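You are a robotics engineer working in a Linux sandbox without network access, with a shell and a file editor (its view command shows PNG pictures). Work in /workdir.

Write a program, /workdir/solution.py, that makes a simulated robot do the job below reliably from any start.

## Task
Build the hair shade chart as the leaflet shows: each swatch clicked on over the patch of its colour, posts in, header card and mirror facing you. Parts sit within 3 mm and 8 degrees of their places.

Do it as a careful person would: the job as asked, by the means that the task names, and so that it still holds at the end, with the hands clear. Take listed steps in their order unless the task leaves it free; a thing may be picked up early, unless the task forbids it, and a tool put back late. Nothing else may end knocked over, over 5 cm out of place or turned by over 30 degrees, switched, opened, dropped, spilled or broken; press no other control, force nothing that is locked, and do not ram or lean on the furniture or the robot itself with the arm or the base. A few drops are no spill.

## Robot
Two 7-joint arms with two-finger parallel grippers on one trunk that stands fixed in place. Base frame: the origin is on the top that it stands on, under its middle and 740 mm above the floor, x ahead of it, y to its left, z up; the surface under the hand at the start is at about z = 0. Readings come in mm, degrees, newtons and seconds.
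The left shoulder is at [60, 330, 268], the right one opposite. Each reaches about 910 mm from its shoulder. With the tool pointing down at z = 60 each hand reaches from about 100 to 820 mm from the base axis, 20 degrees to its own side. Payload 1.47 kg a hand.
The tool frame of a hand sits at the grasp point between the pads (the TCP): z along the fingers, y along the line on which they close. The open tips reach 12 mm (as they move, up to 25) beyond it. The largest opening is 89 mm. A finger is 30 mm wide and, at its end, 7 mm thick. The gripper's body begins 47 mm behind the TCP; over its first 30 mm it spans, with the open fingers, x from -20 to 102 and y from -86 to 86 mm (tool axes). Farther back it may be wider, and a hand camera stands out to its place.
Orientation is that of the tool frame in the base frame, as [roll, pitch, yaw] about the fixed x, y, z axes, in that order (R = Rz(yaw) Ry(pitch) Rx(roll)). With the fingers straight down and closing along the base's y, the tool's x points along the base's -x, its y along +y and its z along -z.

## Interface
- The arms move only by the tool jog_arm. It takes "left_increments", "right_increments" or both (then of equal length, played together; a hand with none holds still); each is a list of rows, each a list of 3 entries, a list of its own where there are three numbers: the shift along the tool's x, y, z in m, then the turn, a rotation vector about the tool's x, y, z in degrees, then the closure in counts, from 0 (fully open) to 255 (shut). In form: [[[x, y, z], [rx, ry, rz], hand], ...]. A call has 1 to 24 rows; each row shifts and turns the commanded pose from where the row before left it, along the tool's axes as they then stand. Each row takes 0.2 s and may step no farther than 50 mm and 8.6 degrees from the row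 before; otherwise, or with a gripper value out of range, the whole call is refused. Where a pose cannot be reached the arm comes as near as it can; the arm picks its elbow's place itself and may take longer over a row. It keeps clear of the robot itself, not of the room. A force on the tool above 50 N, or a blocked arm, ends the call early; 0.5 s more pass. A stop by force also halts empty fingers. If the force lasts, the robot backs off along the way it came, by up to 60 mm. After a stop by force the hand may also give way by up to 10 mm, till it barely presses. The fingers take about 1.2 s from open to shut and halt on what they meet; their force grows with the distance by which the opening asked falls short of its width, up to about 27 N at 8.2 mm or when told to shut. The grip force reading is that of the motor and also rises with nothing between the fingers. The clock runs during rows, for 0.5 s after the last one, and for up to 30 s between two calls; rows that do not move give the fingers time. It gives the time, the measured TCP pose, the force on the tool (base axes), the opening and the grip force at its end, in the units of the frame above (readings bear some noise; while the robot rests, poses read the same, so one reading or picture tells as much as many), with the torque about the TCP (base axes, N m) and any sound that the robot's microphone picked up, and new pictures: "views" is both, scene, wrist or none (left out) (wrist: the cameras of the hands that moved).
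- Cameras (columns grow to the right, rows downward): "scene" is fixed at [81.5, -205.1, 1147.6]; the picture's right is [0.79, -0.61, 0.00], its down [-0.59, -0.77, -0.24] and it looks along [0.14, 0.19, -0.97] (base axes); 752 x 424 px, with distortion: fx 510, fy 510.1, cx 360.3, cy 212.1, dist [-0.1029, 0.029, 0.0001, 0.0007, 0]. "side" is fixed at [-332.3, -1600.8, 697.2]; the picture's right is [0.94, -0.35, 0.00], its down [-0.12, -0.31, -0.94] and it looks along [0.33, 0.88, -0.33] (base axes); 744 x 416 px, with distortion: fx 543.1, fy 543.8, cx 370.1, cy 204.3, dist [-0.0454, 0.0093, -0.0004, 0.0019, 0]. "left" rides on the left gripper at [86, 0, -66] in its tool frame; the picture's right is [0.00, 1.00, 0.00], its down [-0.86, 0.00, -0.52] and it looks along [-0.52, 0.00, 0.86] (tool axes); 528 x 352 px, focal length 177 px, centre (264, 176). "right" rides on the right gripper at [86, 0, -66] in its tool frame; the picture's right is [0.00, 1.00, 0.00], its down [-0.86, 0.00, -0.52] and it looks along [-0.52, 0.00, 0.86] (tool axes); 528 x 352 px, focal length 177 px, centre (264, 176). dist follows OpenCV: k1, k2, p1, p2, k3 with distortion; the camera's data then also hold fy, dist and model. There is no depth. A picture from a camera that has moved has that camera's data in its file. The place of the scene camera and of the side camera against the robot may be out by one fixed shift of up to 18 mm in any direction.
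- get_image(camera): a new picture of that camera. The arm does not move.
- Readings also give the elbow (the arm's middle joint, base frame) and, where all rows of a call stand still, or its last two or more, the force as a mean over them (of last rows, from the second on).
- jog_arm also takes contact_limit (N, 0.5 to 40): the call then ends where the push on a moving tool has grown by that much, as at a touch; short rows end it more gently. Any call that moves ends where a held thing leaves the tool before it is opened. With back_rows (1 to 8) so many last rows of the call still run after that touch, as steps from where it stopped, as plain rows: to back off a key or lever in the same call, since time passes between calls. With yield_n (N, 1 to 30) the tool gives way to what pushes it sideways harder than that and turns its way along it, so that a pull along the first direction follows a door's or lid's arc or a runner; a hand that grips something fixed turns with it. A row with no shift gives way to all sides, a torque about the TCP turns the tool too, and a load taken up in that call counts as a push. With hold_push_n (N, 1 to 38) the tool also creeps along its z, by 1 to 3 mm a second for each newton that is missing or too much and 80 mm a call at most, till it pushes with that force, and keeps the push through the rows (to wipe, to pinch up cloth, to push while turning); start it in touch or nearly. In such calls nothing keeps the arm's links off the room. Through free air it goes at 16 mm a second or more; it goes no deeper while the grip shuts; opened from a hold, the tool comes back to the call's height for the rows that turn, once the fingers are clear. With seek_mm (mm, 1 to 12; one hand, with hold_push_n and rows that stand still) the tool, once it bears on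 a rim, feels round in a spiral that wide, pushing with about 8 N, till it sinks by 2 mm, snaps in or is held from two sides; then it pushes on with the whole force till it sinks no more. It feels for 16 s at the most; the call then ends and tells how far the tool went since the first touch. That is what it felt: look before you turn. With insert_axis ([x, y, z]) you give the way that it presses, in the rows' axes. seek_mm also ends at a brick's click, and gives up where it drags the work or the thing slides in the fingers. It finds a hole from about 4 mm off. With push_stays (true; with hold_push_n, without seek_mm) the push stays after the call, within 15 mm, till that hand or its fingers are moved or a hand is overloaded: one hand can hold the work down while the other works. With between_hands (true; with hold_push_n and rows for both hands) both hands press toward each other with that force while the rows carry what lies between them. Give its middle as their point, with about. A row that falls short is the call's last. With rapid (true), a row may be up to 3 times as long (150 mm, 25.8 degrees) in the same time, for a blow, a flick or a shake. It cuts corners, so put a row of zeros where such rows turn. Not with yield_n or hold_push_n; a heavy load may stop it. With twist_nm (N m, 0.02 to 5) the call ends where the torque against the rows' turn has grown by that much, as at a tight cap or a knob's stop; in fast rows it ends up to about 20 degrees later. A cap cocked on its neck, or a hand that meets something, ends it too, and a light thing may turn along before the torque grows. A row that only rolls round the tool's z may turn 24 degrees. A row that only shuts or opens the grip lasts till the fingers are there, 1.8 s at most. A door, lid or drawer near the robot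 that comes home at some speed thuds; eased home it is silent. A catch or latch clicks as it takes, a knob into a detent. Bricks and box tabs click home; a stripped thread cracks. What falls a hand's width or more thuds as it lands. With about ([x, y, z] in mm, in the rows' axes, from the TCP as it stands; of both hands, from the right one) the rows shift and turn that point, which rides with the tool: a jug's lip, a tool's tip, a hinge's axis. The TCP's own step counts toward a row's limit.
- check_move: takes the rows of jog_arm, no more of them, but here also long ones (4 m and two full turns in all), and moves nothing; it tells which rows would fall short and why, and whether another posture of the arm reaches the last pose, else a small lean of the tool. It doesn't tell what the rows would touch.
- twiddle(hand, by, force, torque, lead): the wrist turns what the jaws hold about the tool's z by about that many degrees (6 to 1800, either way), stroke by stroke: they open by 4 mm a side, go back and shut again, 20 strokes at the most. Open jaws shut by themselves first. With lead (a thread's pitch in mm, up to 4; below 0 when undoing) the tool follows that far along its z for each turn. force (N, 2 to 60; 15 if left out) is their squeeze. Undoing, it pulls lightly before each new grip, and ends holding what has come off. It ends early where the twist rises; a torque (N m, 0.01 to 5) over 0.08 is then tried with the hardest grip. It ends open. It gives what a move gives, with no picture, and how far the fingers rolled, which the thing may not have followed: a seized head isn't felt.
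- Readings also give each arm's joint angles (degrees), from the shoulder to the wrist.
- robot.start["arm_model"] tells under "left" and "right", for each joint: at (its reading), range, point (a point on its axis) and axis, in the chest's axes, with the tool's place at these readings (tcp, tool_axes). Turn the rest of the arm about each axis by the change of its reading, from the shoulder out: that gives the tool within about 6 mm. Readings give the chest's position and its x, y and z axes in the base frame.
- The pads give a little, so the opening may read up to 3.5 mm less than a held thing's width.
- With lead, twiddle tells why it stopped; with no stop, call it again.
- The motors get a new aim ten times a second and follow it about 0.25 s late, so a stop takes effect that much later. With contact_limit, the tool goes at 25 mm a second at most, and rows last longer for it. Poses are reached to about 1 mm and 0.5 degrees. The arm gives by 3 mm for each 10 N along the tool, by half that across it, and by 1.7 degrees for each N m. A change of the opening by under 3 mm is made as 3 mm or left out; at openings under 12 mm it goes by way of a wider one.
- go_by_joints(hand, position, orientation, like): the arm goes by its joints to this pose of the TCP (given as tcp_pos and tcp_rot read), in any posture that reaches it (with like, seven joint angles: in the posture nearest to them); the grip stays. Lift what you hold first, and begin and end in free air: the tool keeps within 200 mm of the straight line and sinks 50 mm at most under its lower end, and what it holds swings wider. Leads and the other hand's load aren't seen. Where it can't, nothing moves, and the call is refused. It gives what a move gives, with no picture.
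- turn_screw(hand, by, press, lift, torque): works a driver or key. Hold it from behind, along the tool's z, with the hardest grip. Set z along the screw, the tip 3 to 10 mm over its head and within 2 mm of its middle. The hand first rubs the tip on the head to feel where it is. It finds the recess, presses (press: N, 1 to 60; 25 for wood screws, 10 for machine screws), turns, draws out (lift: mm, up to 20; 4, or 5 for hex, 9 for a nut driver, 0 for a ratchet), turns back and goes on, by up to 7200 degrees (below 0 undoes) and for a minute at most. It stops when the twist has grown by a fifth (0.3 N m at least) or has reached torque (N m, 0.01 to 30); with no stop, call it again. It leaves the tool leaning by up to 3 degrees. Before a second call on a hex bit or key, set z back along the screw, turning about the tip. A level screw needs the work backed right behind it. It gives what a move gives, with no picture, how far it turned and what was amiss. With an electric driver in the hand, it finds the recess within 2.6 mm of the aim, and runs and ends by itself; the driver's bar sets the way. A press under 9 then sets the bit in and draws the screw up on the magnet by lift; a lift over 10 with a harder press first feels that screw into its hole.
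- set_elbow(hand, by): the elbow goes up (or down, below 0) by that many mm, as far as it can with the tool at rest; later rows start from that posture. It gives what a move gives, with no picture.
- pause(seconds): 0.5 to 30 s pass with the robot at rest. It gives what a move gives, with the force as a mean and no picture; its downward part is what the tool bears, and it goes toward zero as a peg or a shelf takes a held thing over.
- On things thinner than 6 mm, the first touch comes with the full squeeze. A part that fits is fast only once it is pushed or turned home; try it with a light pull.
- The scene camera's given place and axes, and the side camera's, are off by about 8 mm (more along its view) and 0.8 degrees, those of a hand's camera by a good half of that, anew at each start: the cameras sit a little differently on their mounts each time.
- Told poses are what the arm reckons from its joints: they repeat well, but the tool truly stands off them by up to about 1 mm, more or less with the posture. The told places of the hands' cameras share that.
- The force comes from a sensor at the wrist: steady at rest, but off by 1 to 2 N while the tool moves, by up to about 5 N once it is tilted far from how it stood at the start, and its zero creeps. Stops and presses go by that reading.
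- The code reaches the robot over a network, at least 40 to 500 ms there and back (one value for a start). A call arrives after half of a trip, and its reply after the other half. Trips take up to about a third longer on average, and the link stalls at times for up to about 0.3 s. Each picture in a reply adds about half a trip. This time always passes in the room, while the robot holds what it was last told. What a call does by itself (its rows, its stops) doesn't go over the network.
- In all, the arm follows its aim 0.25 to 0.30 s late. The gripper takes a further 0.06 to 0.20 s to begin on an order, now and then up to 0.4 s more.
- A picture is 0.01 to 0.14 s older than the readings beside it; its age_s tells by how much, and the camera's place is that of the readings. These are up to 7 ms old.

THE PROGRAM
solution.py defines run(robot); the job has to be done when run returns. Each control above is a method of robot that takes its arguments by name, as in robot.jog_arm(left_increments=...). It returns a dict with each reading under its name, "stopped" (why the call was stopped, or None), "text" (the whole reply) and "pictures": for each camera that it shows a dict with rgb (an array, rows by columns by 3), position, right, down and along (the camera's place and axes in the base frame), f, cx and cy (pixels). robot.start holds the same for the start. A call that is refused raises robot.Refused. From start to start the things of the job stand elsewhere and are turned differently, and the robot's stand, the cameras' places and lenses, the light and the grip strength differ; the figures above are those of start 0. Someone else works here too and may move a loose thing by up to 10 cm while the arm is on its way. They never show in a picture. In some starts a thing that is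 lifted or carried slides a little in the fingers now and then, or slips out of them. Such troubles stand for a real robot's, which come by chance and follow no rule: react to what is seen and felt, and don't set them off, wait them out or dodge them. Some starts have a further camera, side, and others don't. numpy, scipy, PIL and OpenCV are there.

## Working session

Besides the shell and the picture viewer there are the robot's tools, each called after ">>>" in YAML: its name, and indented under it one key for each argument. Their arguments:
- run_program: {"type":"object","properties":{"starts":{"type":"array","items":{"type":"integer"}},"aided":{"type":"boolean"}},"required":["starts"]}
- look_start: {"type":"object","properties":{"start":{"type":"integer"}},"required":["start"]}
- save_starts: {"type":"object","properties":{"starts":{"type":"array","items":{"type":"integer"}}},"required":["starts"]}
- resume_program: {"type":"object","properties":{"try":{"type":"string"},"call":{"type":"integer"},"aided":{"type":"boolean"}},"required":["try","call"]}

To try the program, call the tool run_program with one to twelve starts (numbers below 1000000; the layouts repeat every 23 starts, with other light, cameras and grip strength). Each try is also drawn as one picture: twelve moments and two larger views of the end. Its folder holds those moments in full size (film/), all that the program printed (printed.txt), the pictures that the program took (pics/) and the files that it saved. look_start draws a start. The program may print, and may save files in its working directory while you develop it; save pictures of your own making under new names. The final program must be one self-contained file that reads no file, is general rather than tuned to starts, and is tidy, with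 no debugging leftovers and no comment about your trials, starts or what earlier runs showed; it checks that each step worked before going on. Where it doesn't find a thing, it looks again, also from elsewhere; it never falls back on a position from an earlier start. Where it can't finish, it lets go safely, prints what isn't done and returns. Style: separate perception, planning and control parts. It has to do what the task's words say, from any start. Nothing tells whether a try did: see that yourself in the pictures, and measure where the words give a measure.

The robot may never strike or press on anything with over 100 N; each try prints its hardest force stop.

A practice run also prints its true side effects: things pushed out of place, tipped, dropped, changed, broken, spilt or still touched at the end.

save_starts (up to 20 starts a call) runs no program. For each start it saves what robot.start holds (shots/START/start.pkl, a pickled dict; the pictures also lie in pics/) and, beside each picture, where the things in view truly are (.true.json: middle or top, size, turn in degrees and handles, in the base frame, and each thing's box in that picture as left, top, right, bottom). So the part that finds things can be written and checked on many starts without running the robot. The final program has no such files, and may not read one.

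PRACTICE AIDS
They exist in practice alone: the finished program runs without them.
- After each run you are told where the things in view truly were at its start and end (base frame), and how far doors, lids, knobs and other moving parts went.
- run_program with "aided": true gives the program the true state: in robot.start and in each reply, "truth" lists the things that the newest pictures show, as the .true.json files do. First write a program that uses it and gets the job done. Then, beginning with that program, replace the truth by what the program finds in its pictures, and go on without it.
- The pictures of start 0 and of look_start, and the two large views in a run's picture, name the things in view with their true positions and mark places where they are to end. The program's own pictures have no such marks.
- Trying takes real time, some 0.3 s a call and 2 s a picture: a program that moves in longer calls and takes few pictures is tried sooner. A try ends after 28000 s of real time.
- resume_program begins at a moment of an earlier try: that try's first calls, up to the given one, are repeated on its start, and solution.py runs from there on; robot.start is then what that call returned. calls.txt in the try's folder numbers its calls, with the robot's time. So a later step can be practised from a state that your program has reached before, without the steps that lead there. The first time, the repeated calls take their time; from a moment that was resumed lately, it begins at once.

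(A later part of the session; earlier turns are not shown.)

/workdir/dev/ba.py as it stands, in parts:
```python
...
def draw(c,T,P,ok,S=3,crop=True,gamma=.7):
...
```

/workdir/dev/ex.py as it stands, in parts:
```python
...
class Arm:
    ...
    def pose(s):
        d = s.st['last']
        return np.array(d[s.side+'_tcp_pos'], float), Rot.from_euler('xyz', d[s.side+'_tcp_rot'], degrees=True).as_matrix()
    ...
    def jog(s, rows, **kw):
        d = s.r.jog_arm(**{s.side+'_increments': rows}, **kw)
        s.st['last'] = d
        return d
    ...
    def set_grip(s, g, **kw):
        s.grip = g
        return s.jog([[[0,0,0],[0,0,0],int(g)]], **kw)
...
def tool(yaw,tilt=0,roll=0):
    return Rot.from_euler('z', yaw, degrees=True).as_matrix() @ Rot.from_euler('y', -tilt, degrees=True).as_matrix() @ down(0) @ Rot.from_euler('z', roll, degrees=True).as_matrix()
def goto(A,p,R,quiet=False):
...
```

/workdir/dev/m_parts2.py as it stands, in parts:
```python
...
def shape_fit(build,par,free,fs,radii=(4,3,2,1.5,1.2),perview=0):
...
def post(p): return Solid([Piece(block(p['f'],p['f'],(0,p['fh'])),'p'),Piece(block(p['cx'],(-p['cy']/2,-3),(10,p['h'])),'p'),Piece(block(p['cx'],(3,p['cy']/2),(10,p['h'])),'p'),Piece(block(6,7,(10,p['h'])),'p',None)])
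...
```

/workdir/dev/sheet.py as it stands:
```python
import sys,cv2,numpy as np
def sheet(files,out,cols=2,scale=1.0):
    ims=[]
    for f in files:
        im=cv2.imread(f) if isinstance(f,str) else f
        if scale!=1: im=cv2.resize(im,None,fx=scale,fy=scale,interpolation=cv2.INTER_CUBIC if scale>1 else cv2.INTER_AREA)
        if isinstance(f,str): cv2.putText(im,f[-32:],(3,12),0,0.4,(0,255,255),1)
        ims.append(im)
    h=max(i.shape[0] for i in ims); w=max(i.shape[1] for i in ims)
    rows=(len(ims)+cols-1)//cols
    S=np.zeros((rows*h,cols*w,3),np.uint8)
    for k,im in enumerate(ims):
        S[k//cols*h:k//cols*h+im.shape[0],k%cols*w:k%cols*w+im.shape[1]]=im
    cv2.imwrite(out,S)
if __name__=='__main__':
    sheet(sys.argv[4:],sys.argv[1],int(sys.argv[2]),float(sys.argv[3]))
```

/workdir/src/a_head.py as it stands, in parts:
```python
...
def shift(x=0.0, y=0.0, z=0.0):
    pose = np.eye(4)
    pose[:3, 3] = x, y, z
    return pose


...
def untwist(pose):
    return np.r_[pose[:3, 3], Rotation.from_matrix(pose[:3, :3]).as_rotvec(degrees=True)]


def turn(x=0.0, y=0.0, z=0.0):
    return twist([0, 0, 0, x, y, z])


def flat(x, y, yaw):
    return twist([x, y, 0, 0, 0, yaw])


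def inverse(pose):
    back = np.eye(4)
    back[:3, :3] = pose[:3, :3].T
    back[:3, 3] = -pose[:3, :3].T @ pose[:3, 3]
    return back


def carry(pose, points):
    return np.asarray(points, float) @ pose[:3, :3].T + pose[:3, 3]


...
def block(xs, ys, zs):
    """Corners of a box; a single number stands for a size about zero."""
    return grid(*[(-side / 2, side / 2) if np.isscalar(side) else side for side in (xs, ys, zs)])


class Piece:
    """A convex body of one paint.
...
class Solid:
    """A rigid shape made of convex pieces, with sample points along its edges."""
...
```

View /workdir/v/a.png

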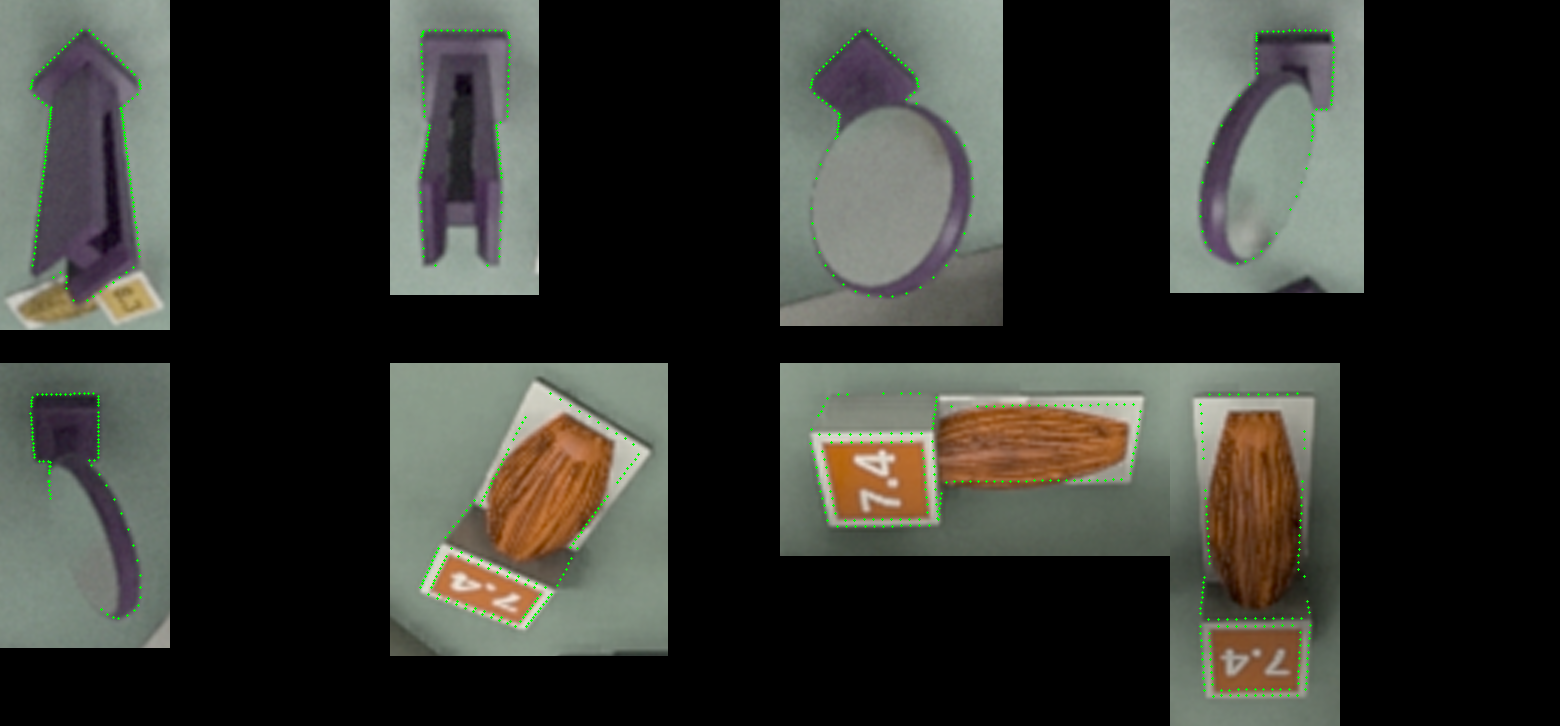

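```bash
cd /workdir/dev; python3 - <<'E'
src=open('m_parts2.py').read().split('ims=[]')[0]
open('m_parts3.py','w').write(src+'''
ims=[]
def swatch(p):
    th=np.radians(np.arange(0,360,45)); hair=[]
    for y,w,h in((-13,p['w0'],p['h0']),(-30,p['w1'],p['h1']),(-43,p['w2'],p['h2']),(p['y3'],p['w3'],p['h3'])):
        hair.append(np.c_[np.cos(th)*w,np.full(8,y),p['hz']+np.sin(th)*h])
    return Solid([Piece(block(p['w'],p['l'],(0,p['h'])),'w','top'),Piece(block(p['lw'],p['ll'],(p['h']-1,p['h']+.05)),'l','top'),Piece(block(p['pw'],(-p['pl'],-12),(p['p0'],p['ph'])),'w','top'),Piece(np.concatenate(hair),'h',None)]),np.concatenate(hair)
a=np.radians(-46); p=dict(X=394,Y=192,A=-136,w=26,l=26,h=18,lw=22,ll=22,pw=26,pl=62,ph=2,p0=0,w0=8,h0=4,w1=11.5,h1=6,w2=10,h2=5,y3=-58,w3=5.5,h3=3,hz=8)
p,o=shape_fit(lambda p:swatch(p)[0],p,'X Y A w l h lw ll pw pl ph'.split(),[r5%(n+'_left') for n in '014 015 022 024 026 027 029 004'.split()],radii=(2,2,1.5,1.2,1))
for k in(1,3,6):
    c,T,W,ok=o[k]; H=carry(flat(p['X'],p['Y'],p['A']),swatch(p)[1]); ims.append(ba.draw(c,T,np.r_[W,H],np.r_[ok,np.ones(len(H),bool)],S=4))
def mirror(p):
    th=np.radians(np.arange(0,360,10)); ring=np.c_[np.cos(th),np.zeros(36),np.sin(th)]
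    M=shift(0,p['dy'],p['dz'])@turn(x=-p['t'])
    disc=carry(M,np.r_[ring*p['r']+[0,p['k']/2,0],ring*p['r']-[0,p['k']/2,0]])
    glass=carry(M,np.r_[ring*p['g']-[0,p['k']/2+p['gk'],0],ring*p['g']-[0,p['k']/2-.2,0]])
    return Solid([Piece(block(p['f'],p['f'],(0,p['fh'])),'p'),Piece(block(p['sx'],(p['s0'],p['s1']),(10,45)),'p'),Piece(disc,'p'),Piece(glass,'g','creases')])
p=dict(X=591.6,Y=-293.6,A=21.4,f=29.4,fh=12,sx=13,s0=-5,s1=4,r=29,dy=10,dz=67,t=28,k=6,g=27,gk=.5); p,o=shape_fit(mirror,p,list(p)[:-1],[r6%n for n in '101 103 105 108 110'.split()]+[r5%(n+'_right') for n in '085 086 087 088'.split()],radii=(2,2,1.5,1.2,1)); ims+=[ba.draw(*o[k],S=4) for k in(4,)]
def rack(p):
    return Solid([Piece(block(p['L'],p['W'],(0,p['H'])),'r'),Piece(block(p['EL'],p['EW'],(0,2)),'r'),Piece(carry(shift(p['cx'],p['cy'],4)@turn(x=p['ct']),block(p['CL'],p['CT'],(0,p['CH']))),'c','creases')])
p=dict(X=465,Y=310,A=-90,L=232,W=22,H=16,EL=270,EW=22,cx=0,cy=0,ct=0,CL=216,CT=5,CH=85); p,o=shape_fit(rack,p,list(p),[r5%(n+'_left') for n in '002 003 004 014 015 016 018 019 020'.split()],radii=(4,4,3,2,1.5,1.2)); ims+=[ba.draw(*o[k],S=2) for k in(3,7)]
def leaf(p):
    return Solid([Piece(carry(shift(0,0,p['z'])@turn(x=-p['t']),block(p['W'],(0,2),(0,p['H']))),'s')],spacing=6)
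p=dict(X=556,Y=25,A=-93,z=1,t=27,W=420,H=297); p,o=shape_fit(leaf,p,list(p),sorted(glob.glob('../runs/004_start0/pics/*left.png')),radii=(10,8,6,4,3,2,1.5,1.2)); ims+=[ba.draw(*o[k],S=1) for k in(2,)]
sheet(ims,'../v/a.png',4)
''')
E
time python3 m_parts3.py
```

```text
n 1055 mad 0.12 {'X': 393.79, 'Y': 191.9, 'A': -135.54, 'w': 25.96, 'l': 26.09, 'h': 18.24, 'lw': 21.7, 'll': 21.53, 'pw': 25.67, 'pl': 61.71, 'ph': 3.04}
n 983 mad 0.18 {'X': 591.64, 'Y': -293.58, 'A': 21.58, 'f': 29.23, 'fh': 11.59, 'sx': 13.75, 's0': -4.61, 's1': 4.0, 'r': 28.63, 'dy': 9.65, 'dz': 66.93, 't': 27.83, 'k': 6.2, 'g': 26.25}
n 3031 mad 0.15 {'X': 465.13, 'Y': 310.89, 'A': -90.1, 'L': 232.29, 'W': 27.85, 'H': 15.91, 'EL': 276.57, 'EW': 24.67, 'cx': 0.33, 'cy': -0.13, 'ct': -0.02, 'CL': 215.81, 'CT': 4.84, 'CH': 84.86}
n 1110 mad 0.12 {'X': 555.58, 'Y': 25.95, 'A': -93.25, 'z': 5.59, 't': 29.99, 'W': 420.71, 'H': 300.29}
real	0m13.296s
user	0m14.487s
sys	0m0.103s
```

View /workdir/v/a.png

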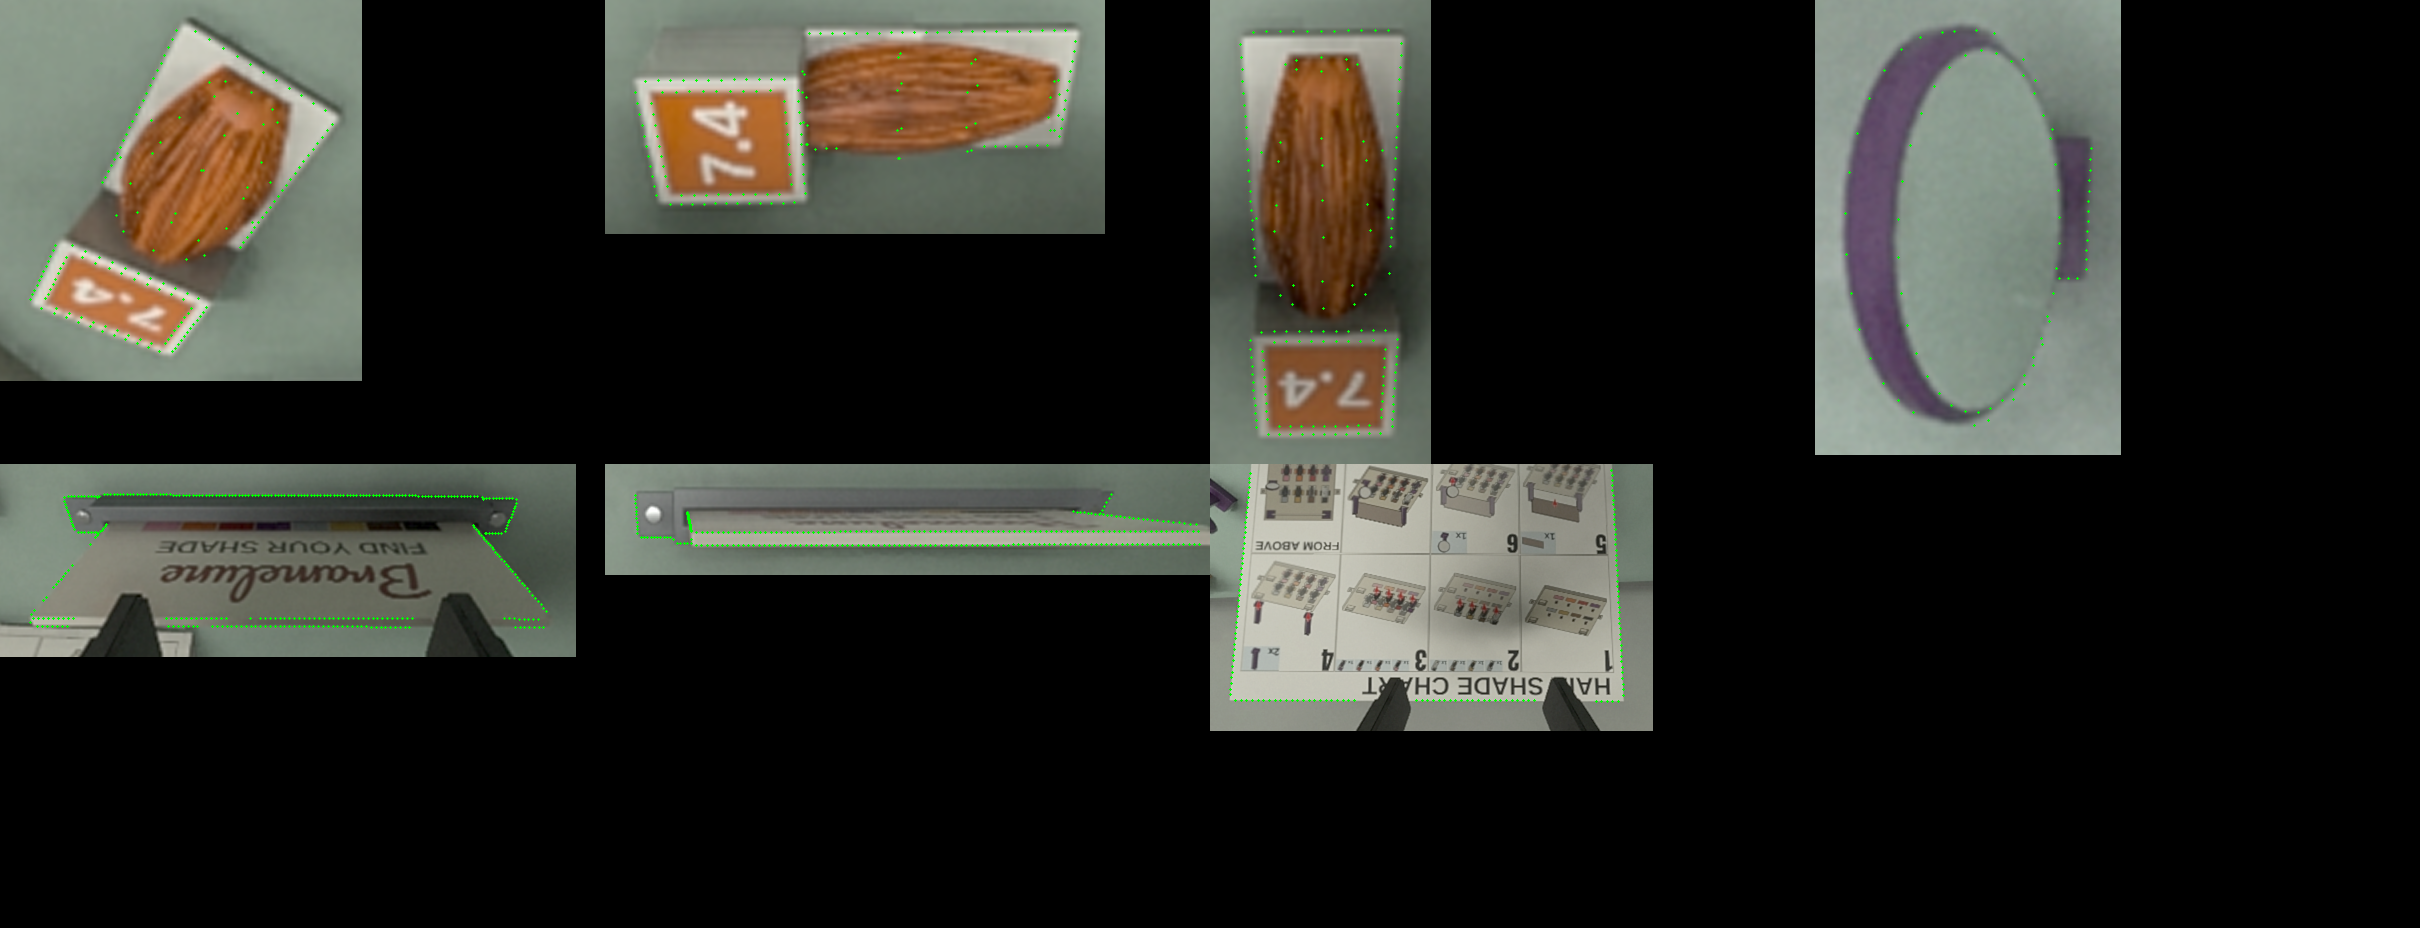

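```bash
cd /workdir
cat src/a_head.py dev/ex.py > dev/ex2.py; cat >> dev/ex2.py <<'E'
import io,contextlib,re
def q(f,*a,**k):
    with contextlib.redirect_stdout(io.StringIO()): return f(*a,**k)
def rep(tag,A,d=None):
    d=d or A.st['last']; s=A.side
    extra={k:v for k,v in d.items() if not re.match('left_|right_|chest|clock|pictures|text|stopped',k)}
    print(tag,d[s+'_tcp_pos'],'F',d[s+'_force'],'T',d[s+'_wrist_torque'],'w',d[s+'_gripper_width'],d[s+'_grip_force'],(d['stopped'] or '')[:150],extra or '')
def to(A,T,n=1,**k):
    for _ in range(n): d=q(A.move,T[:3,3],T[:3,:3],**k)
    return d
def G(yaw,x,y,z,lean=0): return shift(x,y,z)@turn(x=-lean)@turn(z=yaw)@np.diag([-1.,1,-1,1])
def job(A,part,goal,g,opening,release,lift,push):
    pick=part@g; place=goal@g
    h=shift(z=200-pick[2,3])@pick; goto(A,h[:3,3],h[:3,:3],True); A.set_grip(opening,views='wrist')
    to(A,shift(z=40)@pick,2,views='wrist'); to(A,pick,2,step=8,views='wrist'); rep('at',A)
    A.set_grip(255,views='wrist'); rep('shut',A)
    to(A,shift(z=200-pick[2,3])@pick,views='wrist'); rep('up',A)
    h=shift(z=210-place[2,3])@place; goto(A,h[:3,3],h[:3,:3],True)
    t=shift(z=lift)@place
    for i in range(3): to(A,t); print('  err',untwist(inverse(t)@Tm(A)))
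    A.r.get_image(camera=A.side); print('goal z',place[2,3])
    to(A,shift(z=-3)@place,step=3,contact_limit=3); rep('touch',A)
    ax=(A.pose()[1].T@[0,0,-1]).tolist()
    for f in push:
        A.jog([[[0,0,0],[0,0,0],255]]*8,hold_push_n=f,insert_axis=ax); rep(f'push{f}',A)
    A.set_grip(release,views='wrist'); rep('open',A)
    to(A,shift(z=200-place[2,3])@place,views='wrist')
def Tm(A):
    T=np.eye(4); T[:3,3],T[:3,:3]=A.pose(); return T
E
cat dev/ex2.py > solution.py; cat >> solution.py <<'E'
def run(robot):
    st = {'last': robot.start}
    L = Arm(robot, 'left', st); Rr = Arm(robot, 'right', st)
    BL=flat(335.9,-10.3,-90.09)@shift(z=18); BR=flat(337.07,-9.34,-90.01)@shift(z=18)
    goto(Rr,[330,-450,300],tool(0),True)
    job(L,flat(393.8,191.9,-135.5),BL@shift(8,-54),G(90,0,0,28.5),140,160,14,(5,10,15,20,28))
    goto(L,[330,450,300],tool(0),True)
    job(Rr,flat(461,-349.3,-124.3),BR@shift(-112,100,-12),G(0,0,0,99),140,180,18,(5,10,15,20,28))
    job(Rr,flat(225,-215,-11),BR@shift(112,100,-12),G(0,0,0,99),140,180,18,(5,10,15,20,28))
    goto(Rr,[330,-450,300],tool(0),True)
    job(L,flat(465.1,310.9,-90)@shift(z=4),BL@shift(0,100,12),G(0,0,0,85),160,190,90,(5,10,15))
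    goto(L,[330,450,300],tool(0),True)
    job(Rr,flat(591.6,-293.6,21.5),BR@shift(113.3,-27,-12),shift(0,9.7,67)@turn(x=-28)@G(180,0,0,24),160,190,18,(5,10,15,20,28))
    goto(Rr,[330,-450,300],tool(0),True)
E
```

```text
(no output)
```

>>> run_program:
  starts: [0]

```text
start 0: the program ran to its end; ended at 216 s after 109 calls; force stops 0; side effects: none; picture: runs/008_start0/film.png
truly, at the start (base frame, mm): grooved post middle [225.0, -215.0, 52.0], turned -11.0 degrees; grooved post middle [461.0, -350.0, 52.0], turned -124.0 degrees; header card middle [465.0, 310.0, 47.0], turned -90.0 degrees; small mirror middle [589.0, -289.0, 47.0], turned 21.0 degrees; black hair swatch middle [472.0, -456.0, 9.0], turned -130.0 degrees; brown hair swatch middle [329.0, 352.0, 9.0], turned -166.0 degrees; gold hair swatch middle [441.0, -236.0, 9.0], turned 128.0 degrees; silver hair swatch middle [88.0, 68.0, 9.0], turned -16.0 degrees; purple hair swatch middle [266.0, -268.0, 9.0], turned 89.0 degrees; red hair swatch middle [70.0, 209.0, 9.0], turned 39.0 degrees; orange hair swatch middle [377.0, 209.0, 9.0], turned -136.0 degrees; pink hair swatch middle [300.0, -369.0, 9.0], turned 99.0 degrees; leaflet middle [652.0, 20.0, 133.0], turned -93.0 degrees; sealed tint gloves carton middle [680.0, -550.0, 45.0], turned -82.0 degrees
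truly, at the end (base frame, mm): grooved post middle [438.0, -132.0, 62.0], turned -90.0 degrees; grooved post middle [439.0, 106.0, 59.0], turned -90.0 degrees; header card middle [438.0, -13.0, 75.0], turned -90.0 degrees; small mirror middle [322.0, -124.0, 54.0], turned -90.0 degrees; black hair swatch middle [472.0, -456.0, 9.0], turned -130.0 degrees; brown hair swatch middle [329.0, 352.0, 9.0], turned -166.0 degrees; gold hair swatch middle [441.0, -236.0, 9.0], turned 128.0 degrees; silver hair swatch middle [88.0, 68.0, 9.0], turned -16.0 degrees; purple hair swatch middle [266.0, -268.0, 9.0], turned 89.0 degrees; red hair swatch middle [70.0, 209.0, 9.0], turned 39.0 degrees; orange hair swatch middle [259.0, -18.0, 27.0], turned -90.0 degrees; pink hair swatch middle [300.0, -369.0, 9.0], turned 99.0 degrees; sealed tint gloves carton middle [680.0, -550.0, 45.0], turned -82.0 degrees
ose now lies on the row's line, as far along as th {"left joints allow a turn about the tool's z of": [340.0, -40.0]}
push5 [435.8, -11.1, 137.1] F [-0.4, 0.8, 4.0] T [0.29, 0.1, 0.05] w 4.8 25.4  {"left joints allow a turn about the tool's z of": [340.0, -40.0]}
push10 [436.0, -12.4, 135.3] F [-0.7, -1.3, 8.7] T [0.29, 0.08, 0.08] w 5.2 25.7  {"left joints allow a turn about the tool's z of": [340.0, -40.0]}
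push15 [437.0, -13.0, 126.0] F [-0.6, -1.7, 9.5] T [0.36, 0.04, 0.06] w 4.8 25.8  {"left joints allow a turn about the tool's z of": [340.0, -50.0]}
open [437.4, -13.0, 125.5] F [-0.1, 0.0, -0.1] T [0.0, 0.0, 0.01] w 22.8 0.0  {"left joints allow a turn about the tool's z of": [340.0, -40.0]}
at [583.9, -274.2, 87.2] F [-1.6, 0.8, 1.2] T [0.03, -0.19, 0.16] w 32.8 0.1  {"right joints allow a turn about the tool's z of": [220.0, -200.0]}
shut [583.7, -274.8, 87.1] F [-0.6, 0.1, 0.9] T [-0.01, -0.09, 0.04] w 8.0 27.2  {"right joints allow a turn about the tool's z of": [220.0, -200.0]}
up [584.0, -274.4, 200.1] F [-0.6, 0.3, -0.3] T [-0.03, -0.07, 0.03] w 8.0 26.8  {"right joints allow a turn about the tool's z of": [160.0, -190.0]}
  err [ 0.1 -0.3  0.   0.1 -0.1 -0.1]
  err [-0.1 -0.7  0.2  0.1  0.  -0. ]
  err [-0.  -0.1 -0.8  0.1 -0.1 -0.1]
goal z 94.19074222861425
touch [330.7, -122.5, 104.2] F [-0.6, -0.6, 0.3] T [-0.06, -0.13, 0.03] w 8.0 26.5 stopped in row 5 (right hand): the force on the tool changed by as much as was asked; the commanded pose now lies on the row's line, as far along as t {"right joints allow a turn about the tool's z of": [60.0, -290.0]}
push5 [330.9, -123.1, 94.9] F [-0.5, 0.5, -0.1] T [-0.07, -0.11, 0.06] w 8.0 26.5  {"right joints allow a turn about the tool's z of": [60.0, -290.0]}
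push10 [331.9, -122.7, 93.1] F [-2.2, -3.0, 9.3] T [-0.1, 0.04, 0.03] w 8.0 27.1  {"right joints allow a turn about the tool's z of": [60.0, -290.0]}
push15 [332.1, -122.8, 93.0] F [-2.8, -2.4, 14.0] T [-0.13, 0.14, 0.03] w 8.0 26.9  {"right joints allow a turn about the tool's z of": [60.0, -290.0]}
push20 [332.2, -122.9, 92.9] F [-4.8, -3.5, 21.3] T [-0.15, 0.27, 0.02] w 8.0 26.8  {"right joints allow a turn about the tool's z of": [60.0, -290.0]}
push28 [332.6, -122.6, 92.8] F [-5.3, -6.1, 29.2] T [-0.24, 0.43, 0.05] w 8.0 26.9  {"right joints allow a turn about the tool's z of": [60.0, -290.0]}
open [332.2, -122.8, 93.1] F [-0.7, -0.2, 0.5] T [0.03, -0.15, 0.0] w 22.8 0.0  {"right joints allow a turn about the tool's z of": [60.0, -290.0]}
```

```bash
cd /workdir && ls && cat runs/008_start0/printed.txt | head -150
```

```text
dev
pics
runs
shots
solution.py
src
start0
v
at [393.9, 191.4, 28.8] F [-0.4, 0.2, 0.1] T [-0.03, -0.05, 0.0] w 40.4 0.2  {"left joints allow a turn about the tool's z of": [330.0, -20.0]}
shut [393.9, 191.5, 28.7] F [-0.4, 0.1, -0.1] T [-0.01, -0.05, 0.0] w 26.0 26.7  {"left joints allow a turn about the tool's z of": [330.0, -20.0]}
up [393.5, 192.8, 199.1] F [-0.2, 0.0, 0.1] T [-0.01, -0.03, -0.01] w 26.0 26.7  {"left joints allow a turn about the tool's z of": [360.0, -20.0]}
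  err [ 0.2 -0.1  0.1  0.   0.3 -0.1]
  err [ 0.5  0.   0.2  0.   0.3 -0.1]
  err [ 0.3  0.  -0.  -0.1 -0.4 -0.1]
goal z 46.49999999999999
touch [282.2, -18.5, 52.1] F [0.0, 0.2, 0.6] T [0.0, -0.04, 0.01] w 26.0 27.3 stopped in row 6 (left hand): the force on the tool changed by as much as was asked; the commanded pose now lies on the row's line, as far along as th {"left joints allow a turn about the tool's z of": [50.0, -340.0]}
push5 [282.2, -18.5, 52.0] F [-1.0, 1.1, 2.8] T [0.03, -0.08, 0.02] w 26.0 27.2  {"left joints allow a turn about the tool's z of": [50.0, -340.0]}
push10 [282.3, -18.5, 51.9] F [-2.8, 3.8, 9.8] T [0.15, -0.06, 0.05] w 26.0 26.7  {"left joints allow a turn about the tool's z of": [50.0, -340.0]}
push15 [282.7, -18.4, 47.8] F [-2.1, 5.1, 14.6] T [0.13, 0.05, 0.05] w 26.0 26.7  {"left joints allow a turn about the tool's z of": [50.0, -340.0]}
push20 [282.5, -18.2, 46.8] F [-3.7, 7.8, 22.0] T [0.21, 0.14, 0.0] w 26.0 26.6  {"left joints allow a turn about the tool's z of": [60.0, -340.0], 'heard': 'snap'}
push28 [283.1, -18.3, 44.6] F [-5.0, 9.9, 27.1] T [0.26, 0.13, 0.01] w 26.0 26.9  {"left joints allow a turn about the tool's z of": [60.0, -340.0]}
open [283.0, -18.1, 44.4] F [0.0, 0.2, 0.0] T [-0.03, 0.03, 0.01] w 33.2 0.0  {"left joints allow a turn about the tool's z of": [50.0, -340.0]}
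at [461.3, -348.8, 99.6] F [-0.5, 0.3, 0.3] T [-0.04, -0.07, 0.0] w 39.6 0.0  {"right joints allow a turn about the tool's z of": [230.0, -110.0]}
shut [461.3, -348.9, 99.5] F [-0.4, 0.4, -0.1] T [-0.05, -0.05, 0.0] w 16.0 26.7  {"right joints allow a turn about the tool's z of": [230.0, -110.0]}
up [460.6, -350.4, 199.8] F [-0.1, 0.0, -0.3] T [0.0, -0.02, -0.01] w 16.0 27.0  {"right joints allow a turn about the tool's z of": [240.0, -120.0]}
  err [ 0.1 -0.7  0.2 -0.1 -0.1 -0.4]
  err [-0.  -0.6 -0.4  0.3  0.2  0.2]
  err [ 0.7  0.8 -0.6 -0.1 -0.1  0.1]
goal z 105.0
touch [437.2, 102.7, 105.3] F [-0.2, 0.1, 0.6] T [0.05, -0.02, 0.0] w 16.0 27.0 stopped in row 8 (right hand): the force on the tool changed by as much as was asked; the commanded pose now lies on the row's line, as far along as t {"right joints allow a turn about the tool's z of": [250.0, -170.0]}
push5 [437.3, 102.7, 105.3] F [-0.7, -0.1, 5.0] T [-0.02, 0.0, 0.0] w 16.0 27.2  {"right joints allow a turn about the tool's z of": [250.0, -170.0]}
push10 [437.7, 103.1, 105.2] F [-1.7, -1.5, 9.4] T [-0.13, 0.12, 0.0] w 16.0 26.9  {"right joints allow a turn about the tool's z of": [250.0, -170.0]}
push15 [438.3, 103.8, 105.4] F [-2.5, -2.3, 15.1] T [-0.24, 0.21, 0.0] w 16.0 26.4  {"right joints allow a turn about the tool's z of": [250.0, -170.0]}
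push20 [438.5, 104.0, 105.3] F [-3.6, -3.0, 19.6] T [-0.28, 0.19, 0.05] w 16.0 26.9  {"right joints allow a turn about the tool's z of": [250.0, -170.0]}
push28 [438.9, 105.2, 103.7] F [-5.7, -5.4, 27.0] T [-0.14, 0.28, 0.02] w 16.0 27.1  {"right joints allow a turn about the tool's z of": [250.0, -170.0]}
open [438.7, 104.2, 103.8] F [0.0, 0.1, 0.1] T [-0.02, 0.0, 0.0] w 26.0 0.0  {"right joints allow a turn about the tool's z of": [250.0, -170.0]}
at [225.0, -214.8, 98.4] F [-0.6, -0.3, 0.0] T [0.04, -0.09, 0.01] w 40.0 0.0  {"right joints allow a turn about the tool's z of": [160.0, -90.0]}
shut [225.1, -214.8, 98.4] F [-0.6, -0.1, 0.0] T [0.0, -0.09, 0.01] w 16.0 26.8  {"right joints allow a turn about the tool's z of": [160.0, -90.0]}
up [225.2, -214.6, 200.6] F [-0.3, 0.2, 0.1] T [-0.02, -0.05, 0.0] w 16.0 27.4  {"right joints allow a turn about the tool's z of": [290.0, -110.0]}
  err [-1.2 -0.1 -0.3 -0.   0.1  0.1]
  err [ 0.1  0.   0.   0.   0.1 -0. ]
  err [ 0.3 -0.1  0.1 -0.  -0.6 -0. ]
goal z 105.0
touch [437.7, -121.5, 114.8] F [-0.2, 0.1, 0.2] T [-0.04, -0.1, 0.01] w 16.0 26.7 stopped in row 5 (right hand): the force on the tool changed by as much as was asked; the commanded pose now lies on the row's line, as far along as t {"right joints allow a turn about the tool's z of": [230.0, -110.0]}
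push5 [437.8, -121.3, 104.3] F [-2.3, -1.5, 6.7] T [-0.19, 0.0, 0.04] w 16.0 27.4  {"right joints allow a turn about the tool's z of": [230.0, -110.0]}
push10 [437.9, -121.2, 104.2] F [-2.3, -2.5, 10.1] T [-0.23, 0.0, 0.05] w 16.0 26.5  {"right joints allow a turn about the tool's z of": [230.0, -110.0]}
push15 [438.4, -121.1, 104.2] F [-3.4, -3.2, 14.1] T [-0.25, 0.09, 0.05] w 16.0 26.9  {"right joints allow a turn about the tool's z of": [230.0, -110.0]}
push20 [439.0, -120.9, 104.4] F [-5.9, -4.2, 20.1] T [-0.28, 0.19, 0.05] w 16.0 26.6  {"right joints allow a turn about the tool's z of": [230.0, -110.0]}
push28 [439.6, -119.9, 102.2] F [-8.7, -5.2, 26.9] T [-0.11, 0.35, 0.03] w 16.0 27.0  {"right joints allow a turn about the tool's z of": [240.0, -110.0]}
open [439.1, -120.0, 102.4] F [-0.1, 0.1, 0.2] T [-0.02, -0.02, 0.02] w 26.0 0.0  {"right joints allow a turn about the tool's z of": [230.0, -110.0]}
at [465.3, 311.1, 89.1] F [-0.1, 0.3, 0.2] T [-0.04, 0.0, 0.01] w 33.2 0.0  {"left joints allow a turn about the tool's z of": [260.0, -80.0]}
shut [465.3, 311.2, 89.0] F [0.1, 0.4, -0.1] T [-0.05, 0.05, 0.01] w 4.8 25.4  {"left joints allow a turn about the tool's z of": [260.0, -80.0]}
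up [464.6, 310.1, 199.6] F [0.0, 0.0, 0.0] T [0.01, 0.02, 0.02] w 4.8 25.4  {"left joints allow a turn about the tool's z of": [270.0, -80.0]}
  err [ 0.7 -0.1 -0.1  0.2 -0.2  0. ]
  err [-0.2  0.6 -0.4 -0.1  0.2  0. ]
  err [ 0.7 -0.1 -0.1 -0.1  0.2  0. ]
goal z 114.99999999999997
touch [436.7, -10.5, 138.8] F [0.3, 0.1, 0.7] T [-0.02, -0.02, 0.05] w 4.8 25.4 stopped in row 3 (left hand): the force on the tool changed by as much as was asked; the commanded pose now lies on the row's line, as far along as th {"left joints allow a turn about the tool's z of": [340.0, -40.0]}
push5 [435.8, -11.1, 137.1] F [-0.4, 0.8, 4.0] T [0.29, 0.1, 0.05] w 4.8 25.4  {"left joints allow a turn about the tool's z of": [340.0, -40.0]}
push10 [436.0, -12.4, 135.3] F [-0.7, -1.3, 8.7] T [0.29, 0.08, 0.08] w 5.2 25.7  {"left joints allow a turn about the tool's z of": [340.0, -40.0]}
push15 [437.0, -13.0, 126.0] F [-0.6, -1.7, 9.5] T [0.36, 0.04, 0.06] w 4.8 25.8  {"left joints allow a turn about the tool's z of": [340.0, -50.0]}
open [437.4, -13.0, 125.5] F [-0.1, 0.0, -0.1] T [0.0, 0.0, 0.01] w 22.8 0.0  {"left joints allow a turn about the tool's z of": [340.0, -40.0]}
at [583.9, -274.2, 87.2] F [-1.6, 0.8, 1.2] T [0.03, -0.19, 0.16] w 32.8 0.1  {"right joints allow a turn about the tool's z of": [220.0, -200.0]}
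shut [583.7, -274.8, 87.1] F [-0.6, 0.1, 0.9] T [-0.01, -0.09, 0.04] w 8.0 27.2  {"right joints allow a turn about the tool's z of": [220.0, -200.0]}
up [584.0, -274.4, 200.1] F [-0.6, 0.3, -0.3] T [-0.03, -0.07, 0.03] w 8.0 26.8  {"right joints allow a turn about the tool's z of": [160.0, -190.0]}
  err [ 0.1 -0.3  0.   0.1 -0.1 -0.1]
  err [-0.1 -0.7  0.2  0.1  0.  -0. ]
  err [-0.  -0.1 -0.8  0.1 -0.1 -0.1]
goal z 94.19074222861425
touch [330.7, -122.5, 104.2] F [-0.6, -0.6, 0.3] T [-0.06, -0.13, 0.03] w 8.0 26.5 stopped in row 5 (right hand): the force on the tool changed by as much as was asked; the commanded pose now lies on the row's line, as far along as t {"right joints allow a turn about the tool's z of": [60.0, -290.0]}
push5 [330.9, -123.1, 94.9] F [-0.5, 0.5, -0.1] T [-0.07, -0.11, 0.06] w 8.0 26.5  {"right joints allow a turn about the tool's z of": [60.0, -290.0]}
push10 [331.9, -122.7, 93.1] F [-2.2, -3.0, 9.3] T [-0.1, 0.04, 0.03] w 8.0 27.1  {"right joints allow a turn about the tool's z of": [60.0, -290.0]}
push15 [332.1, -122.8, 93.0] F [-2.8, -2.4, 14.0] T [-0.13, 0.14, 0.03] w 8.0 26.9  {"right joints allow a turn about the tool's z of": [60.0, -290.0]}
push20 [332.2, -122.9, 92.9] F [-4.8, -3.5, 21.3] T [-0.15, 0.27, 0.02] w 8.0 26.8  {"right joints allow a turn about the tool's z of": [60.0, -290.0]}
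push28 [332.6, -122.6, 92.8] F [-5.3, -6.1, 29.2] T [-0.24, 0.43, 0.05] w 8.0 26.9  {"right joints allow a turn about the tool's z of": [60.0, -290.0]}
open [332.2, -122.8, 93.1] F [-0.7, -0.2, 0.5] T [0.03, -0.15, 0.0] w 22.8 0.0  {"right joints allow a turn about the tool's z of": [60.0, -290.0]}
```

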